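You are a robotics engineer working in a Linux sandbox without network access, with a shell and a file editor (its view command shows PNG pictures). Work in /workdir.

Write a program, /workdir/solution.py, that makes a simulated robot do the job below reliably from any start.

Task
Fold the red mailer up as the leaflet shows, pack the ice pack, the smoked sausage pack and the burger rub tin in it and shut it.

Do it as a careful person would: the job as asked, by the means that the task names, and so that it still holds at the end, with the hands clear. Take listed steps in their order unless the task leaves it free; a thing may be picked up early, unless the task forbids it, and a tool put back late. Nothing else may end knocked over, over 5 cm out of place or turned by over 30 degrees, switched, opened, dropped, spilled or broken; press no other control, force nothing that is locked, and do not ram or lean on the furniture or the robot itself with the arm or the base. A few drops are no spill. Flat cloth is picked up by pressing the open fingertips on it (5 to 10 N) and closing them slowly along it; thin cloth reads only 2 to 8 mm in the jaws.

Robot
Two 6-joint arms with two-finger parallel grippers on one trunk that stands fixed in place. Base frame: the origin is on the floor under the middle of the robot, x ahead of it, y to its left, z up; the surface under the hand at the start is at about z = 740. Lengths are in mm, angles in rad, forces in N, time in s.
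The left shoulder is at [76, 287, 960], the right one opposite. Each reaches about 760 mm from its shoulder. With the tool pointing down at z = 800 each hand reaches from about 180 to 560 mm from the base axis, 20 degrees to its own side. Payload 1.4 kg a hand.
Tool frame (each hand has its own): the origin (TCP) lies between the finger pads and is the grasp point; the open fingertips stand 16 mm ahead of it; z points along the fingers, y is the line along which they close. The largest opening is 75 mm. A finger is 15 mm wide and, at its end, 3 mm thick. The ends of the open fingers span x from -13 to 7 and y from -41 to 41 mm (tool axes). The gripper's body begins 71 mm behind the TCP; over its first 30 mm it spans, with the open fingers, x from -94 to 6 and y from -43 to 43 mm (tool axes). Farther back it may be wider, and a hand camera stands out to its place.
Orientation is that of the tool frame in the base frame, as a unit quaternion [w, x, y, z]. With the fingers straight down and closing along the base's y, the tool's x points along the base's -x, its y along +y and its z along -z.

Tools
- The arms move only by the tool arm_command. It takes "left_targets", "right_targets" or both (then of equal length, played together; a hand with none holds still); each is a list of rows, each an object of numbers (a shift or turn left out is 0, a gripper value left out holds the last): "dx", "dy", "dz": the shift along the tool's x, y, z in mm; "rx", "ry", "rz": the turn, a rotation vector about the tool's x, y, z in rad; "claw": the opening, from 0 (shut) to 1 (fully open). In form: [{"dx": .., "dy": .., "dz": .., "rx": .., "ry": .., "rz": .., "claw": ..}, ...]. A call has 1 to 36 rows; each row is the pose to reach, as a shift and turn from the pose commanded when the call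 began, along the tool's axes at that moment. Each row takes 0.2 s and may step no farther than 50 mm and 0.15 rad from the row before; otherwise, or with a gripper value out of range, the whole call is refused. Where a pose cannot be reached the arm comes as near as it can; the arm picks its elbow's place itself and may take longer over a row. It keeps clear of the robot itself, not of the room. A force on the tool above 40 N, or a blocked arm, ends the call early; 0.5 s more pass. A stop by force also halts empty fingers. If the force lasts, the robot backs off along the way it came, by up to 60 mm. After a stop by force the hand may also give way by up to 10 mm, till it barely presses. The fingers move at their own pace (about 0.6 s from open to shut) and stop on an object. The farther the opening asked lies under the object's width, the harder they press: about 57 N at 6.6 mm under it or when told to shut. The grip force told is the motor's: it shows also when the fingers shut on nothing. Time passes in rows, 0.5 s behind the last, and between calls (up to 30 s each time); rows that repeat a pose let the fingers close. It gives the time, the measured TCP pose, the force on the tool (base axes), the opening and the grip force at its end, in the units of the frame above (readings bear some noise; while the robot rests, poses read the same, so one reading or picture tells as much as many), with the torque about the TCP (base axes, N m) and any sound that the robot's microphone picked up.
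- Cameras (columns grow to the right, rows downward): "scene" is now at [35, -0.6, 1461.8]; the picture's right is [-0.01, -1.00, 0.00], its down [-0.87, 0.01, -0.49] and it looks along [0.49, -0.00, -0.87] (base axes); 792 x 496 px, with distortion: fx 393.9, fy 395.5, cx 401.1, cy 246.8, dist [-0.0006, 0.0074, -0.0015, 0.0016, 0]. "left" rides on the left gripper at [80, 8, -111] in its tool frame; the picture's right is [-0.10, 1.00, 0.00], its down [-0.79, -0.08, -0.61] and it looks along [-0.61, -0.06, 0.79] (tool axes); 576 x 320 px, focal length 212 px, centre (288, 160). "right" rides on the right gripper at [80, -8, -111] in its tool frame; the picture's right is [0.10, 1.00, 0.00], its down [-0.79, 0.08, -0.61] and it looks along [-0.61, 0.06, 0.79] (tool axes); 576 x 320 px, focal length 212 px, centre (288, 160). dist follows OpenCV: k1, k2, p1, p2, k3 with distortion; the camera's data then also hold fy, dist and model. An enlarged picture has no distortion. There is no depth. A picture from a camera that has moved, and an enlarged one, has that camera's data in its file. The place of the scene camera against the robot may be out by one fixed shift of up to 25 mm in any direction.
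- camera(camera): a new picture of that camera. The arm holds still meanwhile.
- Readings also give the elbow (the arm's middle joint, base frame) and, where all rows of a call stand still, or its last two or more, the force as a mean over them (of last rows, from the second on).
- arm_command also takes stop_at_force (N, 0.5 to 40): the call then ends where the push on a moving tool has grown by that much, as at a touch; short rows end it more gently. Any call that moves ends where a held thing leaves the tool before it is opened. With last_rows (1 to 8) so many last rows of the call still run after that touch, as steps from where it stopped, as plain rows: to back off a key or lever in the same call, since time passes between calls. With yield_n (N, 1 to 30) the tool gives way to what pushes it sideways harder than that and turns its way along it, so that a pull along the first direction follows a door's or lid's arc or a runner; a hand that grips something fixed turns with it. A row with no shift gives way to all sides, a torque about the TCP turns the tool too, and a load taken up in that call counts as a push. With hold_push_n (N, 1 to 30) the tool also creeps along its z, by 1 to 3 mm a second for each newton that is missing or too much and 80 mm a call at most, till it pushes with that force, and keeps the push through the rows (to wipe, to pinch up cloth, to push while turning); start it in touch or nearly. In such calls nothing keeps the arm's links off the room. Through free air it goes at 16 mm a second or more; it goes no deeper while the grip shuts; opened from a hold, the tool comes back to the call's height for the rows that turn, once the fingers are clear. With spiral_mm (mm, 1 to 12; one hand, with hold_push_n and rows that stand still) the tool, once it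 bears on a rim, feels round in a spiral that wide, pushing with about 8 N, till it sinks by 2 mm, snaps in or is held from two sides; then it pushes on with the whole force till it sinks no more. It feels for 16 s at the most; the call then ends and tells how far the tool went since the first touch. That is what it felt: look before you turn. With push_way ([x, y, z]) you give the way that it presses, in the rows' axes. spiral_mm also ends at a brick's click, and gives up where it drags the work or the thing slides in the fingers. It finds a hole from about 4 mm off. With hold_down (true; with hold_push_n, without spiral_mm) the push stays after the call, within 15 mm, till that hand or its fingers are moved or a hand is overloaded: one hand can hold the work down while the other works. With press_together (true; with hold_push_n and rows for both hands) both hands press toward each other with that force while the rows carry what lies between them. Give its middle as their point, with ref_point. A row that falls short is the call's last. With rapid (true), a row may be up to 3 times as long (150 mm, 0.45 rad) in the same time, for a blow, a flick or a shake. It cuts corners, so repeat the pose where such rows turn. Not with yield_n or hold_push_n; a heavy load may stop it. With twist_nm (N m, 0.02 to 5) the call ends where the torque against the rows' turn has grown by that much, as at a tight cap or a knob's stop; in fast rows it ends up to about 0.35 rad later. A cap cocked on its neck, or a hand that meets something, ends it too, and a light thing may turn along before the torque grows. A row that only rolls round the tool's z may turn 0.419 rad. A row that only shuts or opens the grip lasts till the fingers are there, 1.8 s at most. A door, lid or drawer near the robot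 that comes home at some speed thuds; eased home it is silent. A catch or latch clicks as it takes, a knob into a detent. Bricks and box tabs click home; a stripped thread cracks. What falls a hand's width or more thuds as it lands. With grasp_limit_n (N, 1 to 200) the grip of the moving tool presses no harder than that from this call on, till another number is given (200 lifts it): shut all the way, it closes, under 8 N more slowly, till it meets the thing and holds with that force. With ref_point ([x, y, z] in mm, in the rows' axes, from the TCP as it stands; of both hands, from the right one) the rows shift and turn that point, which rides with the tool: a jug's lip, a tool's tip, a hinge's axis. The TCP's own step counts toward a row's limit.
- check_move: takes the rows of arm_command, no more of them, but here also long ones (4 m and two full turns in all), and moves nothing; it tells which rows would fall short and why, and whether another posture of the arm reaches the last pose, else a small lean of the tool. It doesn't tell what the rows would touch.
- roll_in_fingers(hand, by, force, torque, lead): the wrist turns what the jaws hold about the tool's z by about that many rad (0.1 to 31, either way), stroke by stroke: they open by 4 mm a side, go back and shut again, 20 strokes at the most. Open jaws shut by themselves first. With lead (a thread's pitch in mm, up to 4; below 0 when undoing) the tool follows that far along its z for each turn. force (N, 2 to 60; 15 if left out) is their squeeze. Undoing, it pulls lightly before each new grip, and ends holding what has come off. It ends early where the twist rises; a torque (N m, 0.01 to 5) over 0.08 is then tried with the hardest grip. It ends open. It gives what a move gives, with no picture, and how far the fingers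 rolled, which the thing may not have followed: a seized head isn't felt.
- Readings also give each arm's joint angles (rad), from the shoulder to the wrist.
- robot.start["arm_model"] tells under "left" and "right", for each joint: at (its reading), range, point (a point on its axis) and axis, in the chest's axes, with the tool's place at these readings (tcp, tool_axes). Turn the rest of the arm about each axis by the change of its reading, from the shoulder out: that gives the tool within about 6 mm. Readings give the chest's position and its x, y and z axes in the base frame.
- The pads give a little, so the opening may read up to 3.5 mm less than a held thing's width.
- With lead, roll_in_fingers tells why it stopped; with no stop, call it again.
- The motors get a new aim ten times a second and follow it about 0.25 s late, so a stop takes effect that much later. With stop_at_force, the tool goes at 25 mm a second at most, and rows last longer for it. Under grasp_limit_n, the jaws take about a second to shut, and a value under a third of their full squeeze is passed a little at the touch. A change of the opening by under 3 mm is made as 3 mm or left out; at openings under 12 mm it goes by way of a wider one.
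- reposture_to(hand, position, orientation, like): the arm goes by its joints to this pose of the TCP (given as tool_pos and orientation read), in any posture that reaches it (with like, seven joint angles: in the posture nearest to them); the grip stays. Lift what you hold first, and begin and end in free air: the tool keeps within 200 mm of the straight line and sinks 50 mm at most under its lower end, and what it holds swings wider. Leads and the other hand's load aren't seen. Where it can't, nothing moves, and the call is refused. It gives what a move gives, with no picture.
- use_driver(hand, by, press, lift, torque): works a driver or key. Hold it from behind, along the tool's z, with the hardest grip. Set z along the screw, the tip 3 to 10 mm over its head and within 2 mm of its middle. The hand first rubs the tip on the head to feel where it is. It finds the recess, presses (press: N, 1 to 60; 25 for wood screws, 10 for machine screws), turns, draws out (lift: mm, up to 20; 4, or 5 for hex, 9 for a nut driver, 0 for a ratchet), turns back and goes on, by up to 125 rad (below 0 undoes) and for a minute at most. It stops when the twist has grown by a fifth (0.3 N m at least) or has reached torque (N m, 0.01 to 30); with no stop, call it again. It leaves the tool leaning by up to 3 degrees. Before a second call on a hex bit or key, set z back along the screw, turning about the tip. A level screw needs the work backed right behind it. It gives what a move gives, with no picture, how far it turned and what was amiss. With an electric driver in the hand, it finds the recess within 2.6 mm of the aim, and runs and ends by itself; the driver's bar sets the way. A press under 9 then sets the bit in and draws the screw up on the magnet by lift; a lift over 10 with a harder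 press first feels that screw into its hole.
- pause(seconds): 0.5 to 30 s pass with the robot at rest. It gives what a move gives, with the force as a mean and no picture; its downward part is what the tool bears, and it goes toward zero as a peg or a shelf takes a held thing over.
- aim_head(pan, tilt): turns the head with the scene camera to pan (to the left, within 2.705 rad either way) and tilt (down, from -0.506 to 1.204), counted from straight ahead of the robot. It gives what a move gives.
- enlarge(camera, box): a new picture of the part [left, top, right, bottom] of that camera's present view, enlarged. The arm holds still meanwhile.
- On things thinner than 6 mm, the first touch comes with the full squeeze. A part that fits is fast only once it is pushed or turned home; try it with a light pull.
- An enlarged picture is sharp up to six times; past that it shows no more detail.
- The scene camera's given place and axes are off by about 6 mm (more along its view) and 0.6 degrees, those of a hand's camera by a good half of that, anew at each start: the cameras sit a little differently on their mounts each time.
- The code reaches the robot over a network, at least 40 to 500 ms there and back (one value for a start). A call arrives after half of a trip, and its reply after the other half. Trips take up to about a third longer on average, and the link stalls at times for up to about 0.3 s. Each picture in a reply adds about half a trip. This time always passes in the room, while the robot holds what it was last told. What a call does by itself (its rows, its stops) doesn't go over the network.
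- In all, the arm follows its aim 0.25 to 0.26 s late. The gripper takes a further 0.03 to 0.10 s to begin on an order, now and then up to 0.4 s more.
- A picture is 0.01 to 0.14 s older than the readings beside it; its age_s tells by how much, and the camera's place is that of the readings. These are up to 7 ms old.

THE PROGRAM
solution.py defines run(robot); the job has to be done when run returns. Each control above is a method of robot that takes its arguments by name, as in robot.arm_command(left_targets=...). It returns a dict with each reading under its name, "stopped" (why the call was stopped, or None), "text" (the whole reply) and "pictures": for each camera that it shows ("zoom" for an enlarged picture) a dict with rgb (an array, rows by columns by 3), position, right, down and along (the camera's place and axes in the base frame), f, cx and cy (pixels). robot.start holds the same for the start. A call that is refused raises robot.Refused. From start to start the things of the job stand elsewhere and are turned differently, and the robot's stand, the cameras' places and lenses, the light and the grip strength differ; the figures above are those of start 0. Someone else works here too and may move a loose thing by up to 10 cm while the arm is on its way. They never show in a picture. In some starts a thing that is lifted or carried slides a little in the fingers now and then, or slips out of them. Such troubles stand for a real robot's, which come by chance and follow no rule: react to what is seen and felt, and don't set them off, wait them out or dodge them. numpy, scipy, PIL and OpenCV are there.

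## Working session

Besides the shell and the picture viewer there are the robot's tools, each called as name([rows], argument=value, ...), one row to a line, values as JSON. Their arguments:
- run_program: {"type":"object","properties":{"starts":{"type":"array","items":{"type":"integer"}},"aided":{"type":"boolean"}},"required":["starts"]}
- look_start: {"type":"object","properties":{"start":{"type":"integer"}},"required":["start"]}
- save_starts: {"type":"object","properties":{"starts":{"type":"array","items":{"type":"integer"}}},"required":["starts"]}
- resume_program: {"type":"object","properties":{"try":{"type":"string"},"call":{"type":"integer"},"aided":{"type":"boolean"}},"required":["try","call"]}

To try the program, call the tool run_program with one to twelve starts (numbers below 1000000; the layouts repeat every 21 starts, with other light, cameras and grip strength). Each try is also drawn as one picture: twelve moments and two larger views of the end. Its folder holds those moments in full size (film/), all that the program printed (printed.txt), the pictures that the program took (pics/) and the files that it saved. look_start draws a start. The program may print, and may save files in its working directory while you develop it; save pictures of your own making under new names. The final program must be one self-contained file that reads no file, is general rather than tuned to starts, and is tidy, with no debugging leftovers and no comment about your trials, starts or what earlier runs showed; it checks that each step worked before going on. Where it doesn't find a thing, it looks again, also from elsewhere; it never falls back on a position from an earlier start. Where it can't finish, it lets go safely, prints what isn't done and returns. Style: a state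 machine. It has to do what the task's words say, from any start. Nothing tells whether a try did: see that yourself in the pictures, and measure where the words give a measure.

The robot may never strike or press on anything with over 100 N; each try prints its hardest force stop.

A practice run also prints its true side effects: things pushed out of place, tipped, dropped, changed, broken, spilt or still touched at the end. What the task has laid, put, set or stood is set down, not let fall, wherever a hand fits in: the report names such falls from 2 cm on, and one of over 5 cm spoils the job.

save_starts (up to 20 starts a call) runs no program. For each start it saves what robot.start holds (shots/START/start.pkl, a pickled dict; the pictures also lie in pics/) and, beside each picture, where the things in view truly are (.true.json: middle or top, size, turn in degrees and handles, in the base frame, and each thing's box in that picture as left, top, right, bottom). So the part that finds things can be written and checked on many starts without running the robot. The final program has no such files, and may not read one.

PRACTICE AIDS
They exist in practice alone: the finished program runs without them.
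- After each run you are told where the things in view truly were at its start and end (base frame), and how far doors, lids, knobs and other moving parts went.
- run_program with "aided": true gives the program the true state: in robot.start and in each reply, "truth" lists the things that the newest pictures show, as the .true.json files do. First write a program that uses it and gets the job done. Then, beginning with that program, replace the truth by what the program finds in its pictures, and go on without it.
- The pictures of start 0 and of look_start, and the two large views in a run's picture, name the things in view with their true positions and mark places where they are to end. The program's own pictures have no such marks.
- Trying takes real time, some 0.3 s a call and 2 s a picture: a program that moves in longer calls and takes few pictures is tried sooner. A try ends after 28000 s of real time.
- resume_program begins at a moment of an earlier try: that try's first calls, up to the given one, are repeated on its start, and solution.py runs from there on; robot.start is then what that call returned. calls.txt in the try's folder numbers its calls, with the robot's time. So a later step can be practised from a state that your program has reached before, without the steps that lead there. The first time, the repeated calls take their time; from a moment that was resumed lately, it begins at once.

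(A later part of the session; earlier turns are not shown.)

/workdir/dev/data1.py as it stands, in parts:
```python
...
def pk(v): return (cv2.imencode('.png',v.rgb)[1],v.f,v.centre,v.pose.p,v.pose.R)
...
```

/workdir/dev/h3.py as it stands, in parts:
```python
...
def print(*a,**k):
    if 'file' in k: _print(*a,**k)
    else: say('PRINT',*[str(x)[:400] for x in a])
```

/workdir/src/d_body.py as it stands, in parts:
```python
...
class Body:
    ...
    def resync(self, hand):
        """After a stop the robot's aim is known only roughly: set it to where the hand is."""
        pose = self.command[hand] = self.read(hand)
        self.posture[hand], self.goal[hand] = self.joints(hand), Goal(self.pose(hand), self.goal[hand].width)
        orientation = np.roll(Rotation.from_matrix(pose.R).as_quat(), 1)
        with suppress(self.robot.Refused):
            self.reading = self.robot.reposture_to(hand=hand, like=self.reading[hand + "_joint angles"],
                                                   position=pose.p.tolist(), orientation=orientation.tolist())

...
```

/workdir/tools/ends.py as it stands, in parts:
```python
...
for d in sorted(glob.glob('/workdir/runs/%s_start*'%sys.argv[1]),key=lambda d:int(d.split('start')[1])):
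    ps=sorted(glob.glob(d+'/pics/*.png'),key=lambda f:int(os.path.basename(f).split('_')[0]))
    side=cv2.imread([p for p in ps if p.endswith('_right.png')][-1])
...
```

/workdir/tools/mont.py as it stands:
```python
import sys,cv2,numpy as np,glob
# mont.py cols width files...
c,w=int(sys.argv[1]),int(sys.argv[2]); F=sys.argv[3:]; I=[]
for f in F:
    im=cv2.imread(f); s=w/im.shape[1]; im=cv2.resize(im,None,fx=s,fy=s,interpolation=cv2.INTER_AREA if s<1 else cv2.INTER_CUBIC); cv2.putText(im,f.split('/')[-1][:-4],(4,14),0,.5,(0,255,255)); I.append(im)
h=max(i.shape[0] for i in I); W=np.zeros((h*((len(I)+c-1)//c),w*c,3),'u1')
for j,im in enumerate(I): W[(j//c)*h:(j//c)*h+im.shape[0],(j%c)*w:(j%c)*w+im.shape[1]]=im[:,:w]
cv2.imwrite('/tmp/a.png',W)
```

View /tmp/ends.png

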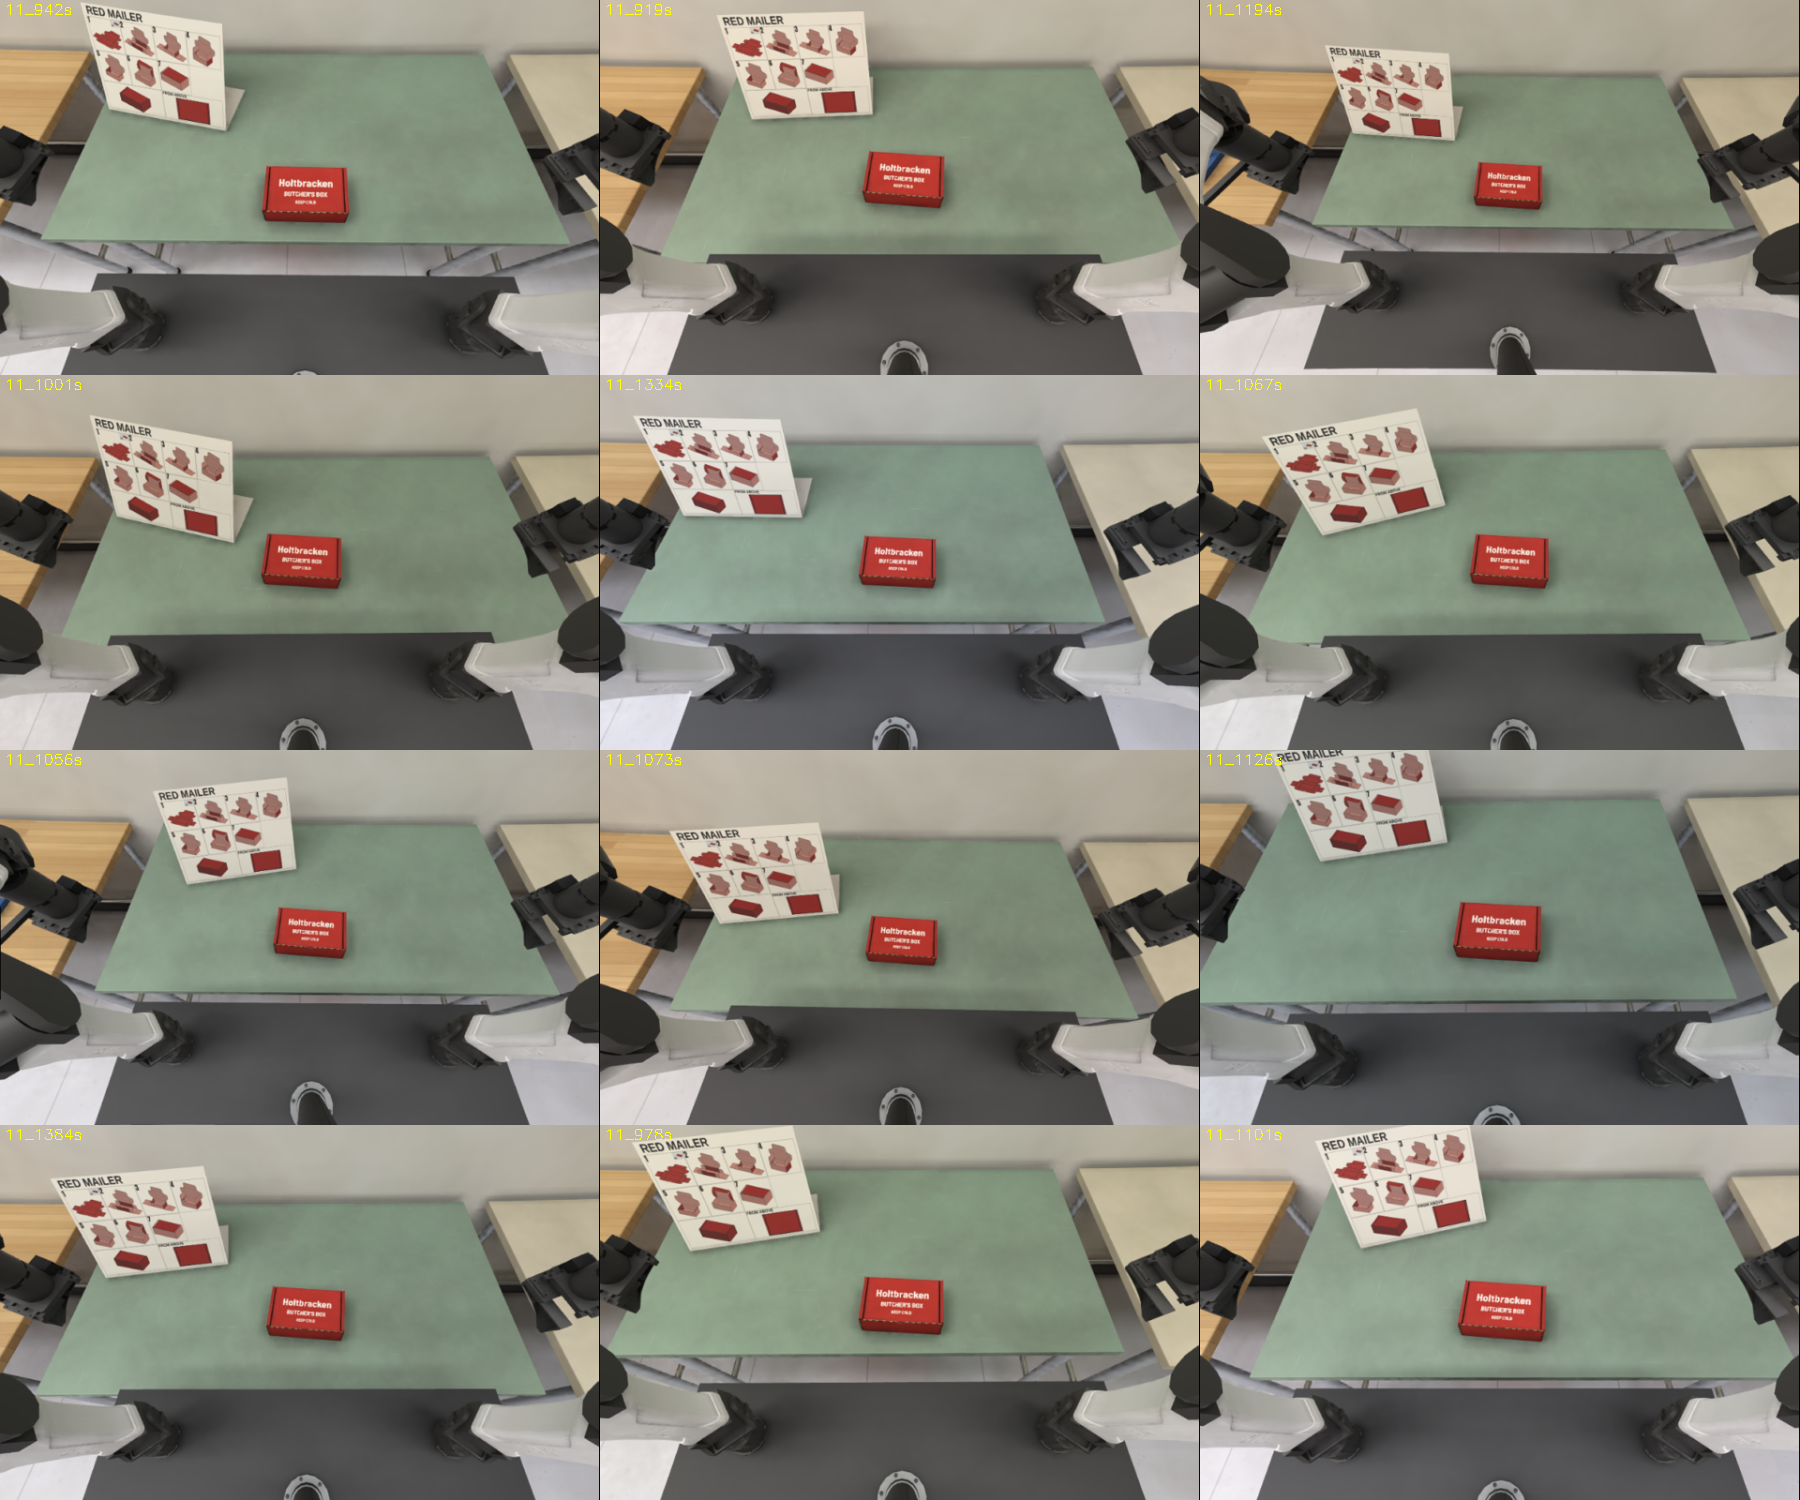

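```bash
cd /workdir && cat > /tmp/pk.py <<'E'
import glob,os,cv2,numpy as np
tiles=[]
for s in range(53,65):
    d='runs/076_start%d'%s
    ps=sorted(glob.glob(d+'/pics/*.png'),key=lambda f:int(os.path.basename(f).split('_')[0]))
    names=[os.path.basename(p)[:-4] for p in ps]
    hand=[i for i,n in enumerate(names) if (n.endswith('right') or n.endswith('left')) and int(n.split('_')[0])>100]
    calls=[l.split() for l in open(d+'/calls.txt')]
    rp=[c[0] for c in calls if c[3]=='reposture_to']
    print(s,'hand views:',[names[i] for i in hand],'\n    reposture at calls',rp)
    last=hand[-2]
    z=[p for p in ps[last+1:] if p.endswith('zoom.png')]
    im=cv2.imread(z[0]); im=cv2.resize(im,(440,int(440*im.shape[0]/im.shape[1])))
    t=np.zeros((400,440,3),np.uint8); t[:min(400,im.shape[0])]=im[:400]
    cv2.putText(t,str(s),(4,20),0,.7,(0,255,255),2); tiles.append(t)
cv2.imwrite('/tmp/pk.png',np.vstack([np.hstack(tiles[i:i+4]) for i in range(0,12,4)]))
E
python3 /tmp/pk.py
```

```text
53 hand views: ['107_right', '658_right', '693_left', '728_right', '944_right'] 
    reposture at calls ['363', '364', '436', '437', '452', '453', '476', '477', '542', '543', '558', '559']
54 hand views: ['107_right', '657_right', '694_left', '729_right', '945_right'] 
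    reposture at calls ['429', '430', '440', '441', '447', '448', '457', '458', '543', '544']
55 hand views: ['649_right', '678_right', '681_right', '684_right', '720_left', '755_right', '974_right'] 
    reposture at calls ['405', '406', '416', '417', '423', '424', '433', '434', '520', '521', '532', '533', '542', '543']
56 hand views: ['108_right', '144_left', '715_right', '750_left', '787_right', '1006_right'] 
    reposture at calls ['468', '469', '479', '480', '486', '487', '496', '497', '586', '587', '593', '594', '609', '610', '632', '633']
57 hand views: ['113_right', '150_right', '714_right', '749_left', '784_right', '1002_right'] 
    reposture at calls ['473', '474', '484', '485', '491', '492', '585', '586', '597', '598', '607', '608']
58 hand views: ['108_right', '719_right', '754_left', '789_right', '1008_right'] 
    reposture at calls ['152', '153', '475', '476', '487', '488', '497', '498', '582', '583', '589', '590', '600', '601', '607', '608', '617', '618']
59 hand views: ['109_left', '684_right', '721_left', '756_right', '975_right'] 
    reposture at calls ['442', '443', '446', '447', '453', '454', '463', '464', '548', '549', '555', '556', '566', '567', '577', '578', '600', '601']
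60 hand views: ['103_right', '138_left', '788_right', '827_left', '862_right', '1080_right'] 
    reposture at calls ['526', '527', '538', '539', '546', '547', '554', '555', '565', '566', '575', '576', '662', '663', '669', '670', '685', '686']
61 hand views: ['109_right', '151_right', '728_right', '763_left', '802_right', '1021_right'] 
    reposture at calls ['478', '479', '490', '491', '500', '501', '510', '511', '595', '596', '602', '603', '613', '614', '624', '625']
62 hand views: ['112_right', '153_right', '737_right', '767_right', '804_left', '838_right', '1055_right'] 
    reposture at calls ['494', '495', '502', '503', '512', '513', '603', '604', '615', '616', '625', '626', '648', '649', '696', '697']
63 hand views: ['107_right', '143_right', '689_right', '724_left', '761_right', '977_right'] 
    reposture at calls ['467', '468', '478', '479', '489', '490', '577', '578']
64 hand views: ['109_right', '148_left', '727_right', '762_left', '801_right', '1022_right'] 
    reposture at calls ['508', '509', '516', '517', '602', '603', '616', '617', '624', '625']
```

View /tmp/pk.png

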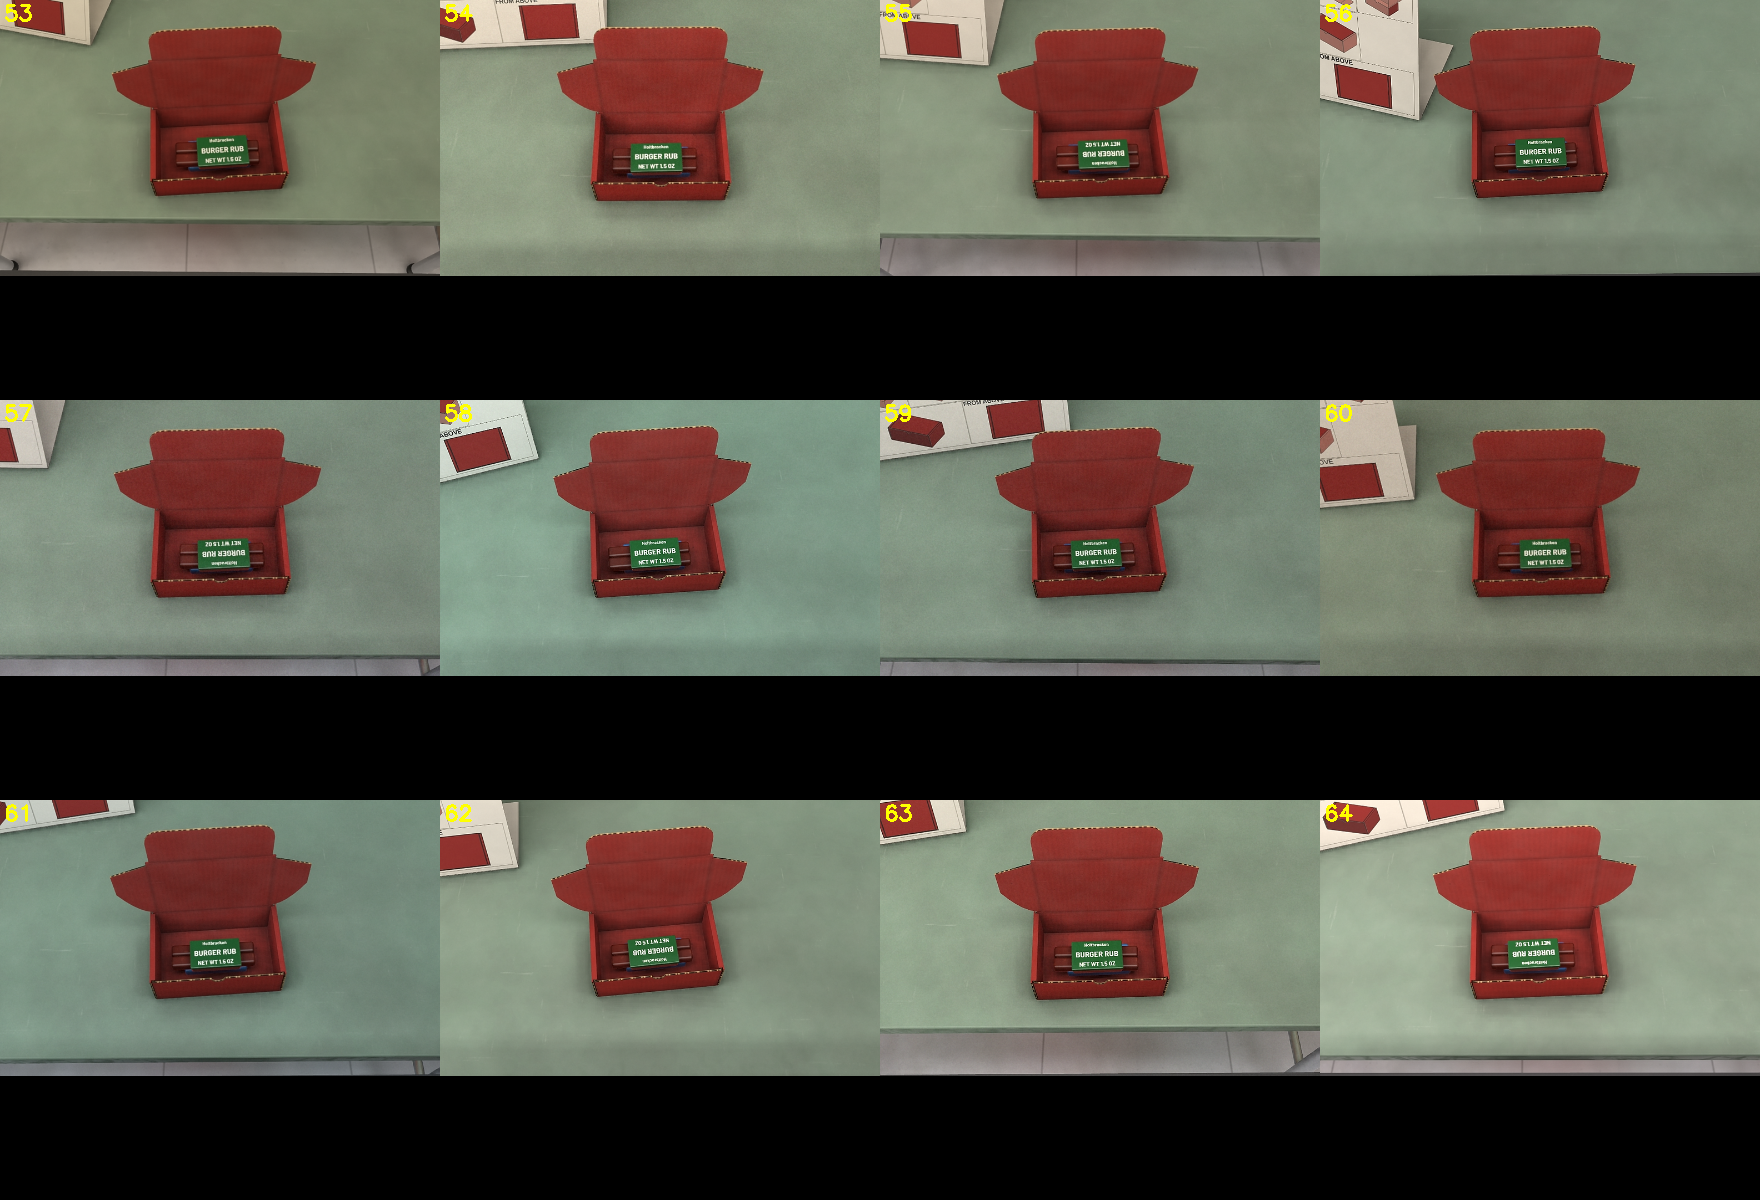

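```bash
cd /workdir && sed -n 1,60p solution.py && grep -n "^class \|^def \|^    def " solution.py | sed -n 1,260p | awk -F: '{printf "%s:%s | ", $1, $2}' | sed 's/    def //g' | cut -c1-9000
```

```text
"""Folds the red mailer, packs the ice pack, the smoked sausage pack and the burger rub tin, and shuts it.

The job is a state machine (STATES, at the end). Each state does one step of the leaflet and checks it, by a picture
or by the hand's readings. The flat blank serves first as a target that shows how the soft arms and the cameras truly
lie. From then on the hands are led in the mailer's own frame, which is measured again after each step.
Lengths are in mm, forces in N, and angles in degrees, but for joint angles and rotation vectors.
"""
import re
from collections import Counter
from contextlib import suppress
from copy import copy
from itertools import product

import cv2
import numpy as np
from scipy.ndimage import gaussian_filter, map_coordinates
from scipy.spatial.transform import Rotation

TABLE = 740.0                 # height of the work top
HANDS = ("left", "right")
SIDE = {"left": 1, "right": -1}
DOWN = np.diag([-1.0, 1.0, -1.0])


# ---------------------------------------------------------------- rotations

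def vec(*a):
    return np.array(a, float)


def unit(v):
    v = np.asarray(v, float)
    return v / np.linalg.norm(v)


def unit_rows(rows):
    return rows / (np.linalg.norm(rows, axis=-1, keepdims=True) + 1e-9)


def expm(w):
    return cv2.Rodrigues(np.asarray(w, float))[0]


def logm(R):
    return Rotation.from_matrix(R).as_rotvec()


def rx(deg):
    return expm([np.radians(deg), 0, 0])


def ry(deg):
    return expm([0, np.radians(deg), 0])


def rz(deg):
    return expm([0, 0, np.radians(deg)])


def sind(deg):
27:def vec(*a) | 31:def unit(v) | 36:def unit_rows(rows) | 40:def expm(w) | 44:def logm(R) | 48:def rx(deg) | 52:def ry(deg) | 56:def rz(deg) | 60:def sind(deg) | 64:def cosd(deg) | 68:def wrap(deg, period=360.0) | 72:def quat_matrix(q) | 76:class Pose | 79:__init__(self, p, R) | 82:__mul__(self, other) | 85:__call__(self, points) | 88:inv(self) | 91:shifted(self, *d) | 94:moved(self, x) | 98:minus(self, other) | 101:yaw(self) | 111:class OutOfReach(Exception) | 115:class Arm | 125:__init__(self, name, start) | 139:chain(self, q) | 148:fk(self, q) | 151:jacobian(self, q, at=None) | 156:ik(self, goal, q, limits) | 174:features(self, q) | 183:true_pose(self, q, read) | 188:aim(self, goal, q, wrench) | 201:true_mount(self, mount) | 204:calibrate(self) | 227:def slopes(f, x, steps) | 239:class Panel | 242:__init__(self, parent, hinge, out, outline) | 247:turned(self, angle) | 252:def make_panels() | 253:both_sides(half) | 282:def panel_pose(name, angles) | 291:class View | 294:__init__(self, rgb, f, centre, pose) | 298:of(cls, picture) | 307:at(self, pose) | 310:depth(self, points) | 313:project(self, points) | 317:top_view(self, xs, ys, z) | 326:def redness(rgb) | 331:def sample(image, pixels) | 347:def outline_samples() | 368:def fit_blank(view, blank, reaches=(24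, 16, 10, 5, 3, 3)) | 405:def search_blank(view) | 428:def find_fingertips(views, mount) | 454:def rim_samples() | 472:class Shape | 475:__init__(self, state) | 485:mask(self, view, shrink=1) | 492:cut_faces(self, eye) | 504:def chroma(rgb) | 509:def is_table(rgb, colour, tolerance=0.04) | 513:class MailerFit | 516:__init__(self, view, table_colour) | 528:score(self, state) | 533:agreement(self, state) | 538:scan(self, state, guess, spread, k, values) | 542:search(self, state) | 551:edges(self, state, reach) | 578:refine(self, state, guess, spread, reaches) | 593:fit(self, guess, spread) | 608:def rectangle(length, width) | 612:def filled(shape, corners) | 617:class Item | 622:__init__(self, name, length, width, tint, band=0.0) | 626:outline(self, pose=None, margin=0.0) | 629:coloured(self, rgb, table_colour) | 636:match(self, view, table_colour, middle, reach, cell, yaws) | 657:search(self, view, table_colour, middle, reach, least) | 664:class Band(Item) | 667:coloured(self, rgb, table_colour) | 671:def make_items() | 678:class Goal | 681:__init__(self, pose, width=None, force=(0, 0, 0), at=(0, 0, 0)) | 686:class Body | 689:__init__(self, robot) | 699:read(self, hand) | 702:joints(self, hand) | 705:pose(self, hand) | 708:width(self, hand) | 711:recalibrate(self, hand) | 716:move(self, step=30.0, rest=0, **paths) | 739:stay(self, hand, width, rows, options) | 745:play(self, rows, options) | 759:refined(self, rows, first_step) | 771:row(self, hand, pose, width) | 776:reaches(self, hand, poses, spare=6) | 789:send(self, rows, options) | 811:resync(self, hand) | 820:settle(self, **goals) | 829:scene(self, around=None) | 844:hand_view(self, hand) | 861:class Spot | 864:__init__(self, place, R, at=TIP, width=None, force=(0, 0, 0), lever=None) | 868:but(self, by=(0, 0, 0), **changes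) | 874:free(self, by=(0, 0, 0), **changes) | 877:drawn_back(self, length, **changes) | 881:class Flap | 884:__init__(self, hinge, out, length, R) | 889:R(self, turn) | 892:way(self, angle) | 895:point(self, angle, r=None) | 898:inner_tip(self, width) | 901:outer_pad(self, width, depth) | 904:gripped(self, angle, r, width=0, force=(0, 0, 0)) | 908:class Hand | 911:__init__(self, body, mailer, name) | 916:own(self, pose) | 919:goal(self, spot) | 925:place(self, at=TIP) | 928:is_at(self, pose) | 931:part(self, panel) | 934:angle(self, panel) | 937:holds(self, width) | 941:width(self) | 944:aimed(self) | 947:move(self, *spots, step=20, rest=0, **options) | 951:wait(self, rows) | 954:jaws(self, width, rest=2, **options) | 957:settle(self) | 960:let_go(self, width, back, lean=0) | 967:park(self, width=None) | 974:sweep(self, path, legs, step=14, most=2.0, tries=3) | 990:stroke(self, flap, angle, top, press=20, squeeze=12) | 1012:grab(self, flap, angle, turn) | 1041:class Mailer | 1044:__init__(self) | 1048:state(self) | 1051:off(self, pose) | 1056:class Sight | 1059:__init__(self, body, mailer) | 1063:aim_head(self, gaze) | 1067:find_blank(self) | 1087:calibrate(self, hand) | 1120:recentre(self) | 1131:look(self, expected=None, slack=1.0) | 1150:front_edge_shows(self) | 1156:lid_from_side(self, hand) | 1163:find(self, item) | 1174:find_below(self, hand, item) | 1181:colours(self, points) | 1187:bare(self, points) | 1218:def on_back(angle, s, v) | 1223:def on_side(outer, inner, r, u) | 1230:def side_normal(slope) | 1234:def overlap(a, b) | 1239:class Job | 1242:__init__(self, robot) | 1248:look(self, expected=None, slack=1.0) | 1254:survey(self) | 1270:choose_flat_place(self) | 1284:in_the_way(self, outline) | 1292:clear(self) | 1306:square(self) | 1343:hand_for(self, thing) |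 1346:other(self, hand) | 1349:choose_grip(self, hand, pose, leans, twists=(0,)) | 1360:can_hold(self, hand, tool) | 1363:come_over(self, hand, item, grip) | 1381:pick(self, hand, item, grip) | 1393:put(self, hand, item, tool) | 1399:hand_off(self, hand) | 1404:free_place(self, hand, item, grip, unfit) | 1423:set_aside(self, item, unfit) | 1438:lift_front(self) | 1448:grip_front(self) | 1464:carry(self, hand, place, within=4.0) | 1475:regrip_front(self, flap, angle) | 1482:crease_back(self) | 1504:stand_front(self) | 1511:fold_ear(self, hand, end) | 1534:front_ear(self, hand) | 1537:back_ear(self, hand) | 1540:raise_back(self) | 1558:change_hands(self) | 1570:centre(self) | 1573:shift_to(self, place) | 1578:clamp(self) | 1603:flatten_wing(self, hand) | 1613:look_at_side(self, hand, outer, inner) | 1618:lift_side(self, hand) | 1623:raise_side(self, hand) | 1643:roll_side(self, hand) | 1661:lock_side(self, hand) | 1681:unstraddle(self, hand) | 1686:hold_side(self, hand) | 1698:unclamp(self, hand) | 1703:leave_sides(self) | 1714:level(self, item) | 1717:in_box(self, item) | 1727:pack(self, item) | 1759:tuck(self) | 1763:fold_tuck(self) | 1779:on_tuck(self, lid, fold, r, across, along, width=70) | 1785:push_tuck(self, stages) | 1794:press_tuck(self) | 1805:hold_front(self, hand) | 1817:release(self, hand) | 1825:wing(self, lid, fold) | 1828:turn_wing(self, hand) | 1844:press_wing(self, hand) | 1860:over_lid(self, lid, torque, gap=0) | 1866:on_lid(self, lid, torque) | 1872:lower_lid(self) | 1889:lid_under_fingers(self, expected) | 1895:shut(self) | 1913:press_home(self) | 1923:leave_lid(self) | 1938:withdraw(self, hands) | 2003:class Machine | 2004:__init__(self, robot) | 2008:enter(self, state) | 2018:advance(self) | 2030:def run(robot) | 
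```

```bash
cd /workdir && sed -n 1163,1180p solution.py && sed -n 1343,1436p solution.py && sed -n 1712,1758p solution.py && ls runs/076_start55/pics/*.png | xargs -n1 basename | awk -F_ '$1>600 && $1<725' | tr '\n' ' '; echo; ls runs/076_start62/pics/*.png | xargs -n1 basename | awk -F_ '$1>680 && $1<810' | tr '\n' ' '; echo; sed -n 600,660p runs/076_start55/calls.txt | tr '\n' ';'; echo; sed -n 685,730p runs/076_start62/calls.txt | tr '\n' ';'
```

```text
    def find(self, item):
        """Look for a thing all over the table, if need be with the head turned."""
        least = 0.85 if item.band else 0.65
        pose = item.search(self.body.scene(), self.table_colour, MIDDLE, (300, 680), least)
        if pose is None:
            for gaze in GAZES:
                pose = pose or item.search(self.aim_head(gaze), self.table_colour, MIDDLE, (330, 760), least)
            self.aim_head(self.gaze)
        item.pose = pose
        return pose is not None

    def find_below(self, hand, item):
        """The pose of a thing that the hand has come over, from the hand's camera."""
        pose = item.search(self.body.hand_view(hand.name), self.table_colour, item.pose.p, (60, 60), 0.5)
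        if pose is not None and pose.R[:, 0] @ item.pose.R[:, 0] < 0:
            pose = pose * Pose(np.zeros(3), rz(180))
        return pose

    def hand_for(self, thing):
        return self.left if thing.pose.p[1] > 0 else self.right

    def other(self, hand):
        return self.left if hand is self.right else self.right

    def choose_grip(self, hand, pose, leans, twists=(0,)):
        """A thing's frame, turned so that the hand's camera is on its -x side, and the tool's pose in that frame."""
        if pose.R[:, 0] @ (pose.p - self.body.arm[hand.name].base) < 0:
            pose = pose * Pose(np.zeros(3), rz(180))
        for twist, lean, turn in product(twists, leans, (0, 180)):
            R, frame = rz(twist) @ ry(-lean) @ DOWN, pose * Pose(np.zeros(3), rz(turn))
            grip = Pose(vec(0, 0, 4 + 6 * sind(abs(lean))) - R @ TIP, R)
            if self.can_hold(hand, frame * grip):
                return frame, grip
        return pose, None

    def can_hold(self, hand, tool):
        return self.body.reaches(hand.name, [tool.shifted(0, 0, 100), tool * BACKED, tool.shifted(0, 0, -5)])

    def come_over(self, hand, item, grip):
        """Bring the hand over a thing by its own camera. Where glare hides the thing, it looks from either side."""
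        asides = [0, 55, -55]
        hand.move(Goal((item.pose * grip * BACKED).shifted(0, 0, 50), 75), step=45)
        for _ in range(5):
            tool = item.pose * grip * BACKED
            hand.move(tool.shifted(tool.R[:, 1] * asides[0]), step=30, rest=1)
            seen = self.sight.find_below(hand, item)
            if seen is None:
                asides = [a for a in asides[1:] if self.body.reaches(hand.name, [tool.shifted(tool.R[:, 1] * a)])]
                if not asides:
                    return False
            else:
                moved, item.pose = np.linalg.norm(seen.p - item.pose.p), seen
                if moved < 15:
                    return True
        return False

    def pick(self, hand, item, grip):
        if not self.come_over(hand, item, grip):
            return False
        tool = item.pose * grip
        hand.move(tool.shifted(0, 0, 24), step=15)
        hand.settle()
        hand.move(tool.moved(hand.aimed().minus(tool.shifted(0, 0, 24)) * [1, 1, 0, 0, 0, 0]), step=10)
        hand.jaws(0, 6, grasp_limit_n=15)
        hand.load = (item, tool)
        hand.move(tool.shifted(0, 0, 36), step=15)
        return hand.holds(item.width)

    def put(self, hand, item, tool):
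        hand.settle()
        hand.move(tool, Goal(tool, force=-UP * 2), step=6, rest=1)
        hand.load = None
        hand.jaws(item.width + 9)

    def hand_off(self, hand):
        hand.load = None
        hand.jaws(75)
        hand.park()

    def free_place(self, hand, item, grip, unfit):
        """A bare piece of the table where the hand can set a thing down and take it up again."""
        base, room = self.body.arm[hand.name].base * (1 - UP), rectangle(item.length + 40, item.width + 60)
        patch = np.vstack([room * (a, b, 0) for a in np.linspace(0.1, 1, 6) for b in np.linspace(0.1, 1, 5)])
        places = []
        for x, y, turn in product(range(300, 600, 20), range(340, 560, 20), (0, -35, 35)):
            middle = vec(x, SIDE[hand.name] * y, TABLE)
            outward = np.degrees(np.arctan2(*(middle - base)[1::-1]))
            if abs(wrap(outward + turn - item.pose.yaw())) < 130:
                cost = np.hypot(x - 400, y - 380) + abs(turn) + 0.3 * np.linalg.norm(middle - item.pose.p)
                places.append((cost, Pose(middle, rz(outward + turn))))
        self.body.scene()
        for _, place in sorted(places, key=lambda p: p[0]):
            own = (np.abs(item.pose.inv()(place(patch))[:, :2]) < (item.length / 2 + 20, item.width / 2 + 20)).all(1)
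            if ((self.sight.bare(place(patch)) | own).all() and not unfit(item.outline(place, 10))
                    and self.can_hold(hand, place * grip) and self.choose_grip(hand, place, PACKING_LEANS)[1]):
                return place
        return None

    def set_aside(self, item, unfit):
        hand = self.hand_for(item)
        item.pose, grip = self.choose_grip(hand, item.pose, PACKING_LEANS + (38, 48, 0, -20), (0, 18, -18))
        place = grip and self.free_place(hand, item, grip, unfit)
        if place is None:
            return
        if self.pick(hand, item, grip):
            hand.move((place * grip).shifted(0, 0, 36), step=20)
            if hand.holds(item.width):
                hand.move((place * grip).shifted(0, 0, 14), step=15)
                self.put(hand, item, place * grip)
        self.hand_off(hand)

    # ---- the front and the back wall
    # ---- packing

    def level(self, item):
        return CARD + item.height * self.items.index(item)

    def in_box(self, item):
        """Whether a thing shows in the box. The next one is laid on it."""
        middle = self.mailer.pose(UP * self.level(item))
        mark = Band(item.name, item.band, item.width, (0.02, -0.035)) if item.band else item
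        view = self.body.scene(middle + rectangle(260, 320))
        pose = mark.search(view, self.sight.table_colour, middle, (40, 66), 0.45)
        if pose is not None:
            self.stack = np.clip(self.mailer.pose.inv()(pose.p), (-8, -8, 0), (16, 8, 0))
        return pose is not None

    def pack(self, item):
        """Find a thing anew, carry it in from the side and lay it in the box."""
        self.look()
        if not self.sight.find(item):
            return self.in_box(item)
        hand = self.hand_for(item)
        item.pose, grip = self.choose_grip(hand, item.pose, PACKING_LEANS)
        if grip is None:
            self.set_aside(item, lambda outline: overlap(outline, self.mailer.pose(rectangle(300, 500))))
            return False

        def held(u, v, z, tilt, turn=90):
            place = self.stack + (u, v * SIDE[hand.name], z)
            return self.mailer.pose * Pose(place, ry(-tilt) @ rz(-turn * SIDE[hand.name])) * grip

        floor = self.level(item)
        way = [held(-14, 220, 95, 15), held(-4, 0, 95, 20), held(0, 0, floor + 25, 12)]
        if self.pick(hand, item, grip):
            via = [held(20, 370, 45, 0, 0)] if item.pose.R[1, 0] * SIDE[hand.name] > 0.3 else []
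            hand.move(*via, held(0, 300, 50, 5, 75), step=25)
            if hand.holds(item.width):
                hand.move(*way[:2], step=25)
            if hand.holds(item.width):
                hand.move(way[2], step=15)
                self.put(hand, item, held(-1, 0, floor + 4, 9))
                hand.move(*way[::-1], step=25)
        self.hand_off(hand)
        self.look()
        return self.in_box(item)

    # ---- the lid

604_zoom.png 638_zoom.png 639_zoom.png 640_scene.png 642_scene.png 649_right.png 671_zoom.png 672_scene.png 678_right.png 681_right.png 684_right.png 711_zoom.png 712_zoom.png 713_zoom.png 714_scene.png 720_left.png 
691_zoom.png 729_zoom.png 730_zoom.png 731_scene.png 737_right.png 758_zoom.png 759_zoom.png 760_zoom.png 761_scene.png 767_right.png 795_zoom.png 796_zoom.png 797_zoom.png 798_scene.png 804_left.png 
600 770.9 s camera;601 771.4 s check_move;602 772.8 s arm_command;603 773.1 s check_move;604 774.6 s arm_command;605 778.2 s arm_command;606 778.5 s check_move;607 780.0 s arm_command;608 780.3 s check_move;609 783.1 s arm_command;610 783.5 s check_move;611 784.7 s arm_command;612 785.0 s check_move;613 786.0 s arm_command;614 786.4 s check_move;615 787.4 s arm_command;616 787.7 s check_move;617 789.8 s arm_command;618 791.5 s arm_command;619 793.1 s arm_command;620 793.5 s check_move;621 796.1 s arm_command;622 796.4 s enlarge;623 797.0 s camera;624 797.7 s check_move;625 798.0 s check_move;626 800.2 s arm_command;627 800.6 s check_move;628 802.0 s arm_command;629 802.3 s camera;630 802.9 s check_move;631 804.7 s arm_command;632 805.0 s camera;633 805.6 s check_move;634 807.6 s arm_command;635 808.0 s camera;636 808.5 s check_move;637 809.9 s arm_command;638 810.2 s check_move;639 811.7 s arm_command;640 815.3 s arm_command;641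 815.6 s check_move;642 817.2 s arm_command;643 817.5 s check_move;644 820.9 s arm_command;645 821.3 s check_move;646 824.7 s arm_command;647 825.0 s check_move;648 826.9 s arm_command;649 827.2 s check_move;650 828.3 s arm_command;651 828.6 s check_move;652 829.7 s arm_command;653 830.0 s check_move;654 832.2 s arm_command;655 833.8 s arm_command;656 834.2 s check_move;657 837.6 s arm_command;658 839.0 s arm_command;659 839.4 s check_move;660 843.0 s arm_command;
685 933.9 s check_move;686 935.4 s arm_command;687 935.9 s check_move;688 937.0 s arm_command;689 937.4 s check_move;690 938.9 s arm_command;691 942.6 s arm_command;692 942.9 s check_move;693 944.5 s arm_command;694 945.0 s check_move;695 947.2 s arm_command;696 948.3 s reposture_to;697 949.4 s reposture_to;698 949.8 s check_move;699 950.9 s arm_command;700 951.3 s check_move;701 955.0 s arm_command;702 956.9 s arm_command;703 957.3 s check_move;704 960.7 s arm_command;705 961.1 s enlarge;706 961.9 s enlarge;707 962.5 s enlarge;708 963.3 s camera;709 964.2 s check_move;710 964.7 s check_move;711 966.6 s arm_command;712 967.0 s check_move;713 968.5 s arm_command;714 969.0 s camera;715 969.7 s check_move;716 971.2 s arm_command;717 971.6 s check_move;718 972.7 s arm_command;719 973.1 s check_move;720 974.7 s arm_command;721 978.6 s arm_command;722 979.0 s check_move;723 980.6 s arm_command;724 981.1 s check_move;725 984.8 s arm_command;726 985.2 s check_move;727 988.8 s arm_command;728 989.2 s check_move;729 991.0 s arm_command;730 991.4 s check_move;
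```

```bash
cd /workdir && P=runs/076_start55/pics; Q=runs/076_start62/pics; python3 tools/mont.py 4 460 $P/640_scene.png $P/642_scene.png $P/649_right.png $P/671_zoom.png $P/672_scene.png $P/678_right.png $P/681_right.png $P/684_right.png $P/711_zoom.png $Q/731_scene.png $Q/737_right.png $Q/758_zoom.png $Q/759_zoom.png $Q/761_scene.png $Q/767_right.png $Q/795_zoom.png && cp /tmp/a.png /tmp/b.png; sed -n 730,775p runs/076_start62/calls.txt | tr '\n' ';'
```

```text
730 991.4 s check_move;731 992.5 s arm_command;732 992.9 s check_move;733 994.0 s arm_command;734 994.5 s check_move;735 996.6 s arm_command;736 998.3 s arm_command;737 998.7 s check_move;738 1002.2 s arm_command;739 1003.7 s arm_command;740 1004.1 s check_move;741 1008.0 s arm_command;742 1008.4 s enlarge;743 1009.2 s enlarge;744 1009.8 s enlarge;745 1010.5 s camera;746 1011.4 s check_move;747 1011.8 s check_move;748 1014.9 s arm_command;749 1015.3 s check_move;750 1016.8 s arm_command;751 1017.2 s camera;752 1018.0 s check_move;753 1019.5 s arm_command;754 1019.9 s check_move;755 1021.3 s arm_command;756 1025.8 s arm_command;757 1026.3 s check_move;758 1027.8 s arm_command;759 1028.2 s check_move;760 1032.7 s arm_command;761 1033.2 s check_move;762 1036.7 s arm_command;763 1037.1 s check_move;764 1038.9 s arm_command;765 1039.3 s check_move;766 1040.5 s arm_command;767 1040.9 s check_move;768 1043.0 s arm_command;769 1045.1 s arm_command;770 1045.6 s check_move;771 1048.8 s arm_command;772 1050.6 s arm_command;773 1051.0 s check_move;774 1054.6 s arm_command;775 1055.0 s enlarge;
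```

View /tmp/b.png

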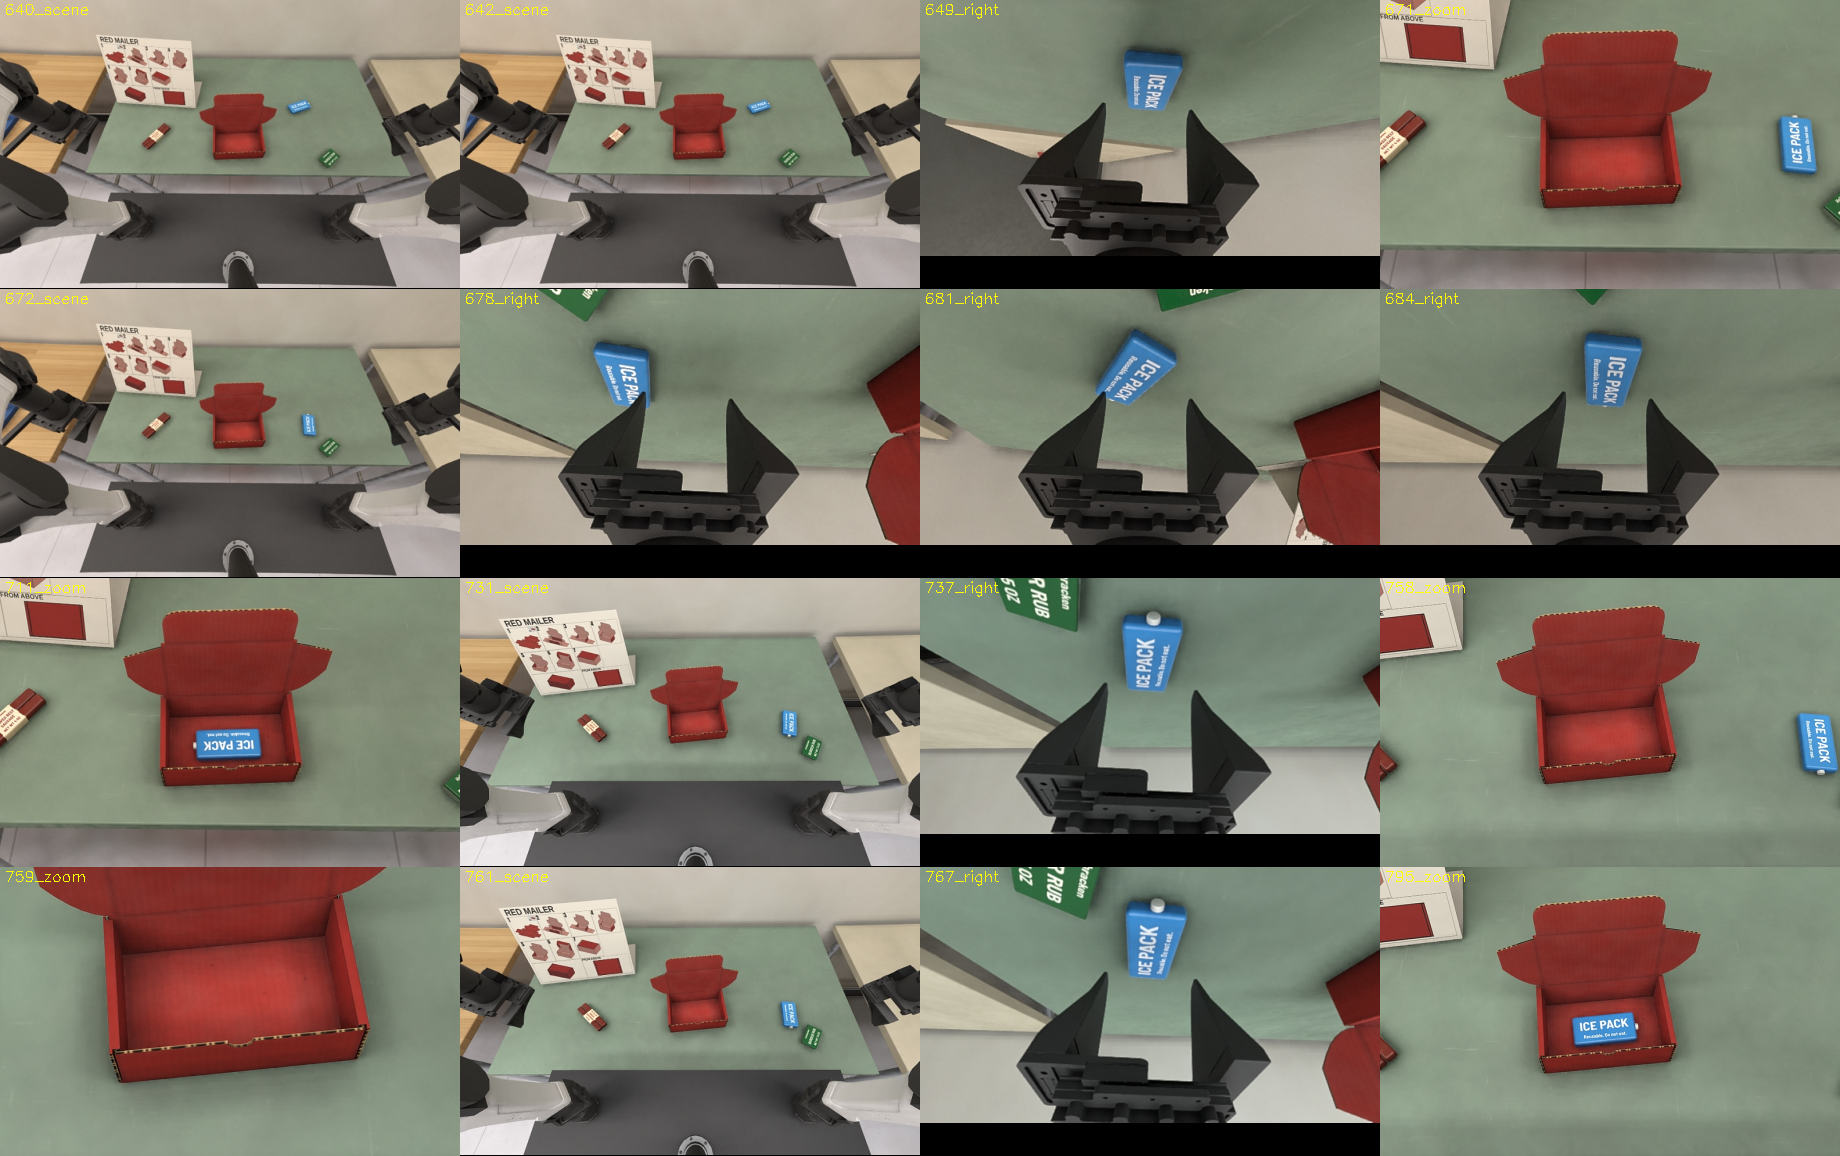

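```bash
cd /workdir && sed -n 140,156p runs/076_start58/calls.txt | tr '\n' ';'; echo; sed -n 352,366p runs/076_start53/calls.txt | tr '\n' ';'; echo; sed -n 745,758p solution.py; sed -n 789,819p solution.py; cat > solution.py <<'E'
def run(robot):
    s = robot.start
    print("stopped:", s.get("stopped"))
    for k in ("left_grip_width", "right_grip_width", "left_wrist_force", "right_wrist_force", "left_tool_pos", "right_tool_pos"):
        print(k, s.get(k))
    print(s.get("text", "")[:400])
E
```

```text
140 148.7 s check_move;141 149.9 s arm_command;142 150.1 s check_move;143 151.5 s arm_command;144 151.7 s check_move;145 153.0 s arm_command;146 153.1 s check_move;147 154.5 s arm_command;148 154.6 s check_move;149 159.9 s arm_command;150 160.1 s check_move;151 161.0 s arm_command;152 162.4 s reposture_to;153 163.3 s reposture_to;154 163.4 s check_move;155 164.3 s arm_command;156 164.4 s check_move;
352 368.9 s check_move;353 371.1 s arm_command;354 371.2 s check_move;355 372.0 s arm_command;356 372.1 s check_move;357 373.7 s arm_command;358 373.8 s check_move;359 375.8 s arm_command;360 375.9 s check_move;361 377.4 s arm_command;362 378.6 s arm_command;363 379.4 s reposture_to;364 380.1 s reposture_to;365 380.2 s check_move;366 381.6 s arm_command;
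    def play(self, rows, options):
        """Send the rows. Card that shifts in the jaws stops a call too; the rest of its rows then follow."""
        rows, stops = self.refined(rows, 48), 0
        while any(rows.values()):
            done = min(36, max(map(len, rows.values())))
            whole = self.send({h: r[:done] for h, r in rows.items()}, options)
            if not whole:
                row, stops = re.search(r"row (\d+)", self.stopped), stops + 1
                if "left the tool" not in self.stopped or stops > 4:
                    return False
                done = (int(row[1]) if row else done) - 1
            rows = self.refined({h: r[done:] for h, r in rows.items()}, 48 if whole else 10)
        return True

    def send(self, rows, options):
        """One call. A stop takes the push off both hands, so the hand that holds the work is pressed down again."""
        targets = {h + "_targets": [self.row(h, pose, goal.width) for pose, _, goal in poses]
                   for h, poses in rows.items()}
        if any(np.abs(pose.minus(self.command[h])).max() > 1e-3 for h in rows for pose, _, _ in rows[h]):
            verdict = self.robot.check_move(**targets)["text"]
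            if "short" in verdict:
                raise OutOfReach(verdict)
        reply = self.reading = self.robot.arm_command(**targets, **options)
        self.clicks += reply["text"].partition("heard")[2].split("\n")[0].count("click")
        for h, poses in rows.items():
            self.command[h], self.posture[h], self.goal[h] = poses[-1]
        if not reply["stopped"] and "out of reach" not in reply["text"]:
            return True
        held = {h: self.goal[h] for h in HANDS if h not in rows}
        for h in HANDS:
            self.resync(h)
        if held:
            self.move(10, **held, **{h: self.goal[h] for h in rows})
        self.stopped = reply["stopped"] or ""
        return False

    def resync(self, hand):
        """After a stop the robot's aim is known only roughly: set it to where the hand is."""
        pose = self.command[hand] = self.read(hand)
        self.posture[hand], self.goal[hand] = self.joints(hand), Goal(self.pose(hand), self.goal[hand].width)
        orientation = np.roll(Rotation.from_matrix(pose.R).as_quat(), 1)
        with suppress(self.robot.Refused):
            self.reading = self.robot.reposture_to(hand=hand, like=self.reading[hand + "_joint angles"],
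                                                   position=pose.p.tolist(), orientation=orientation.tolist())
```

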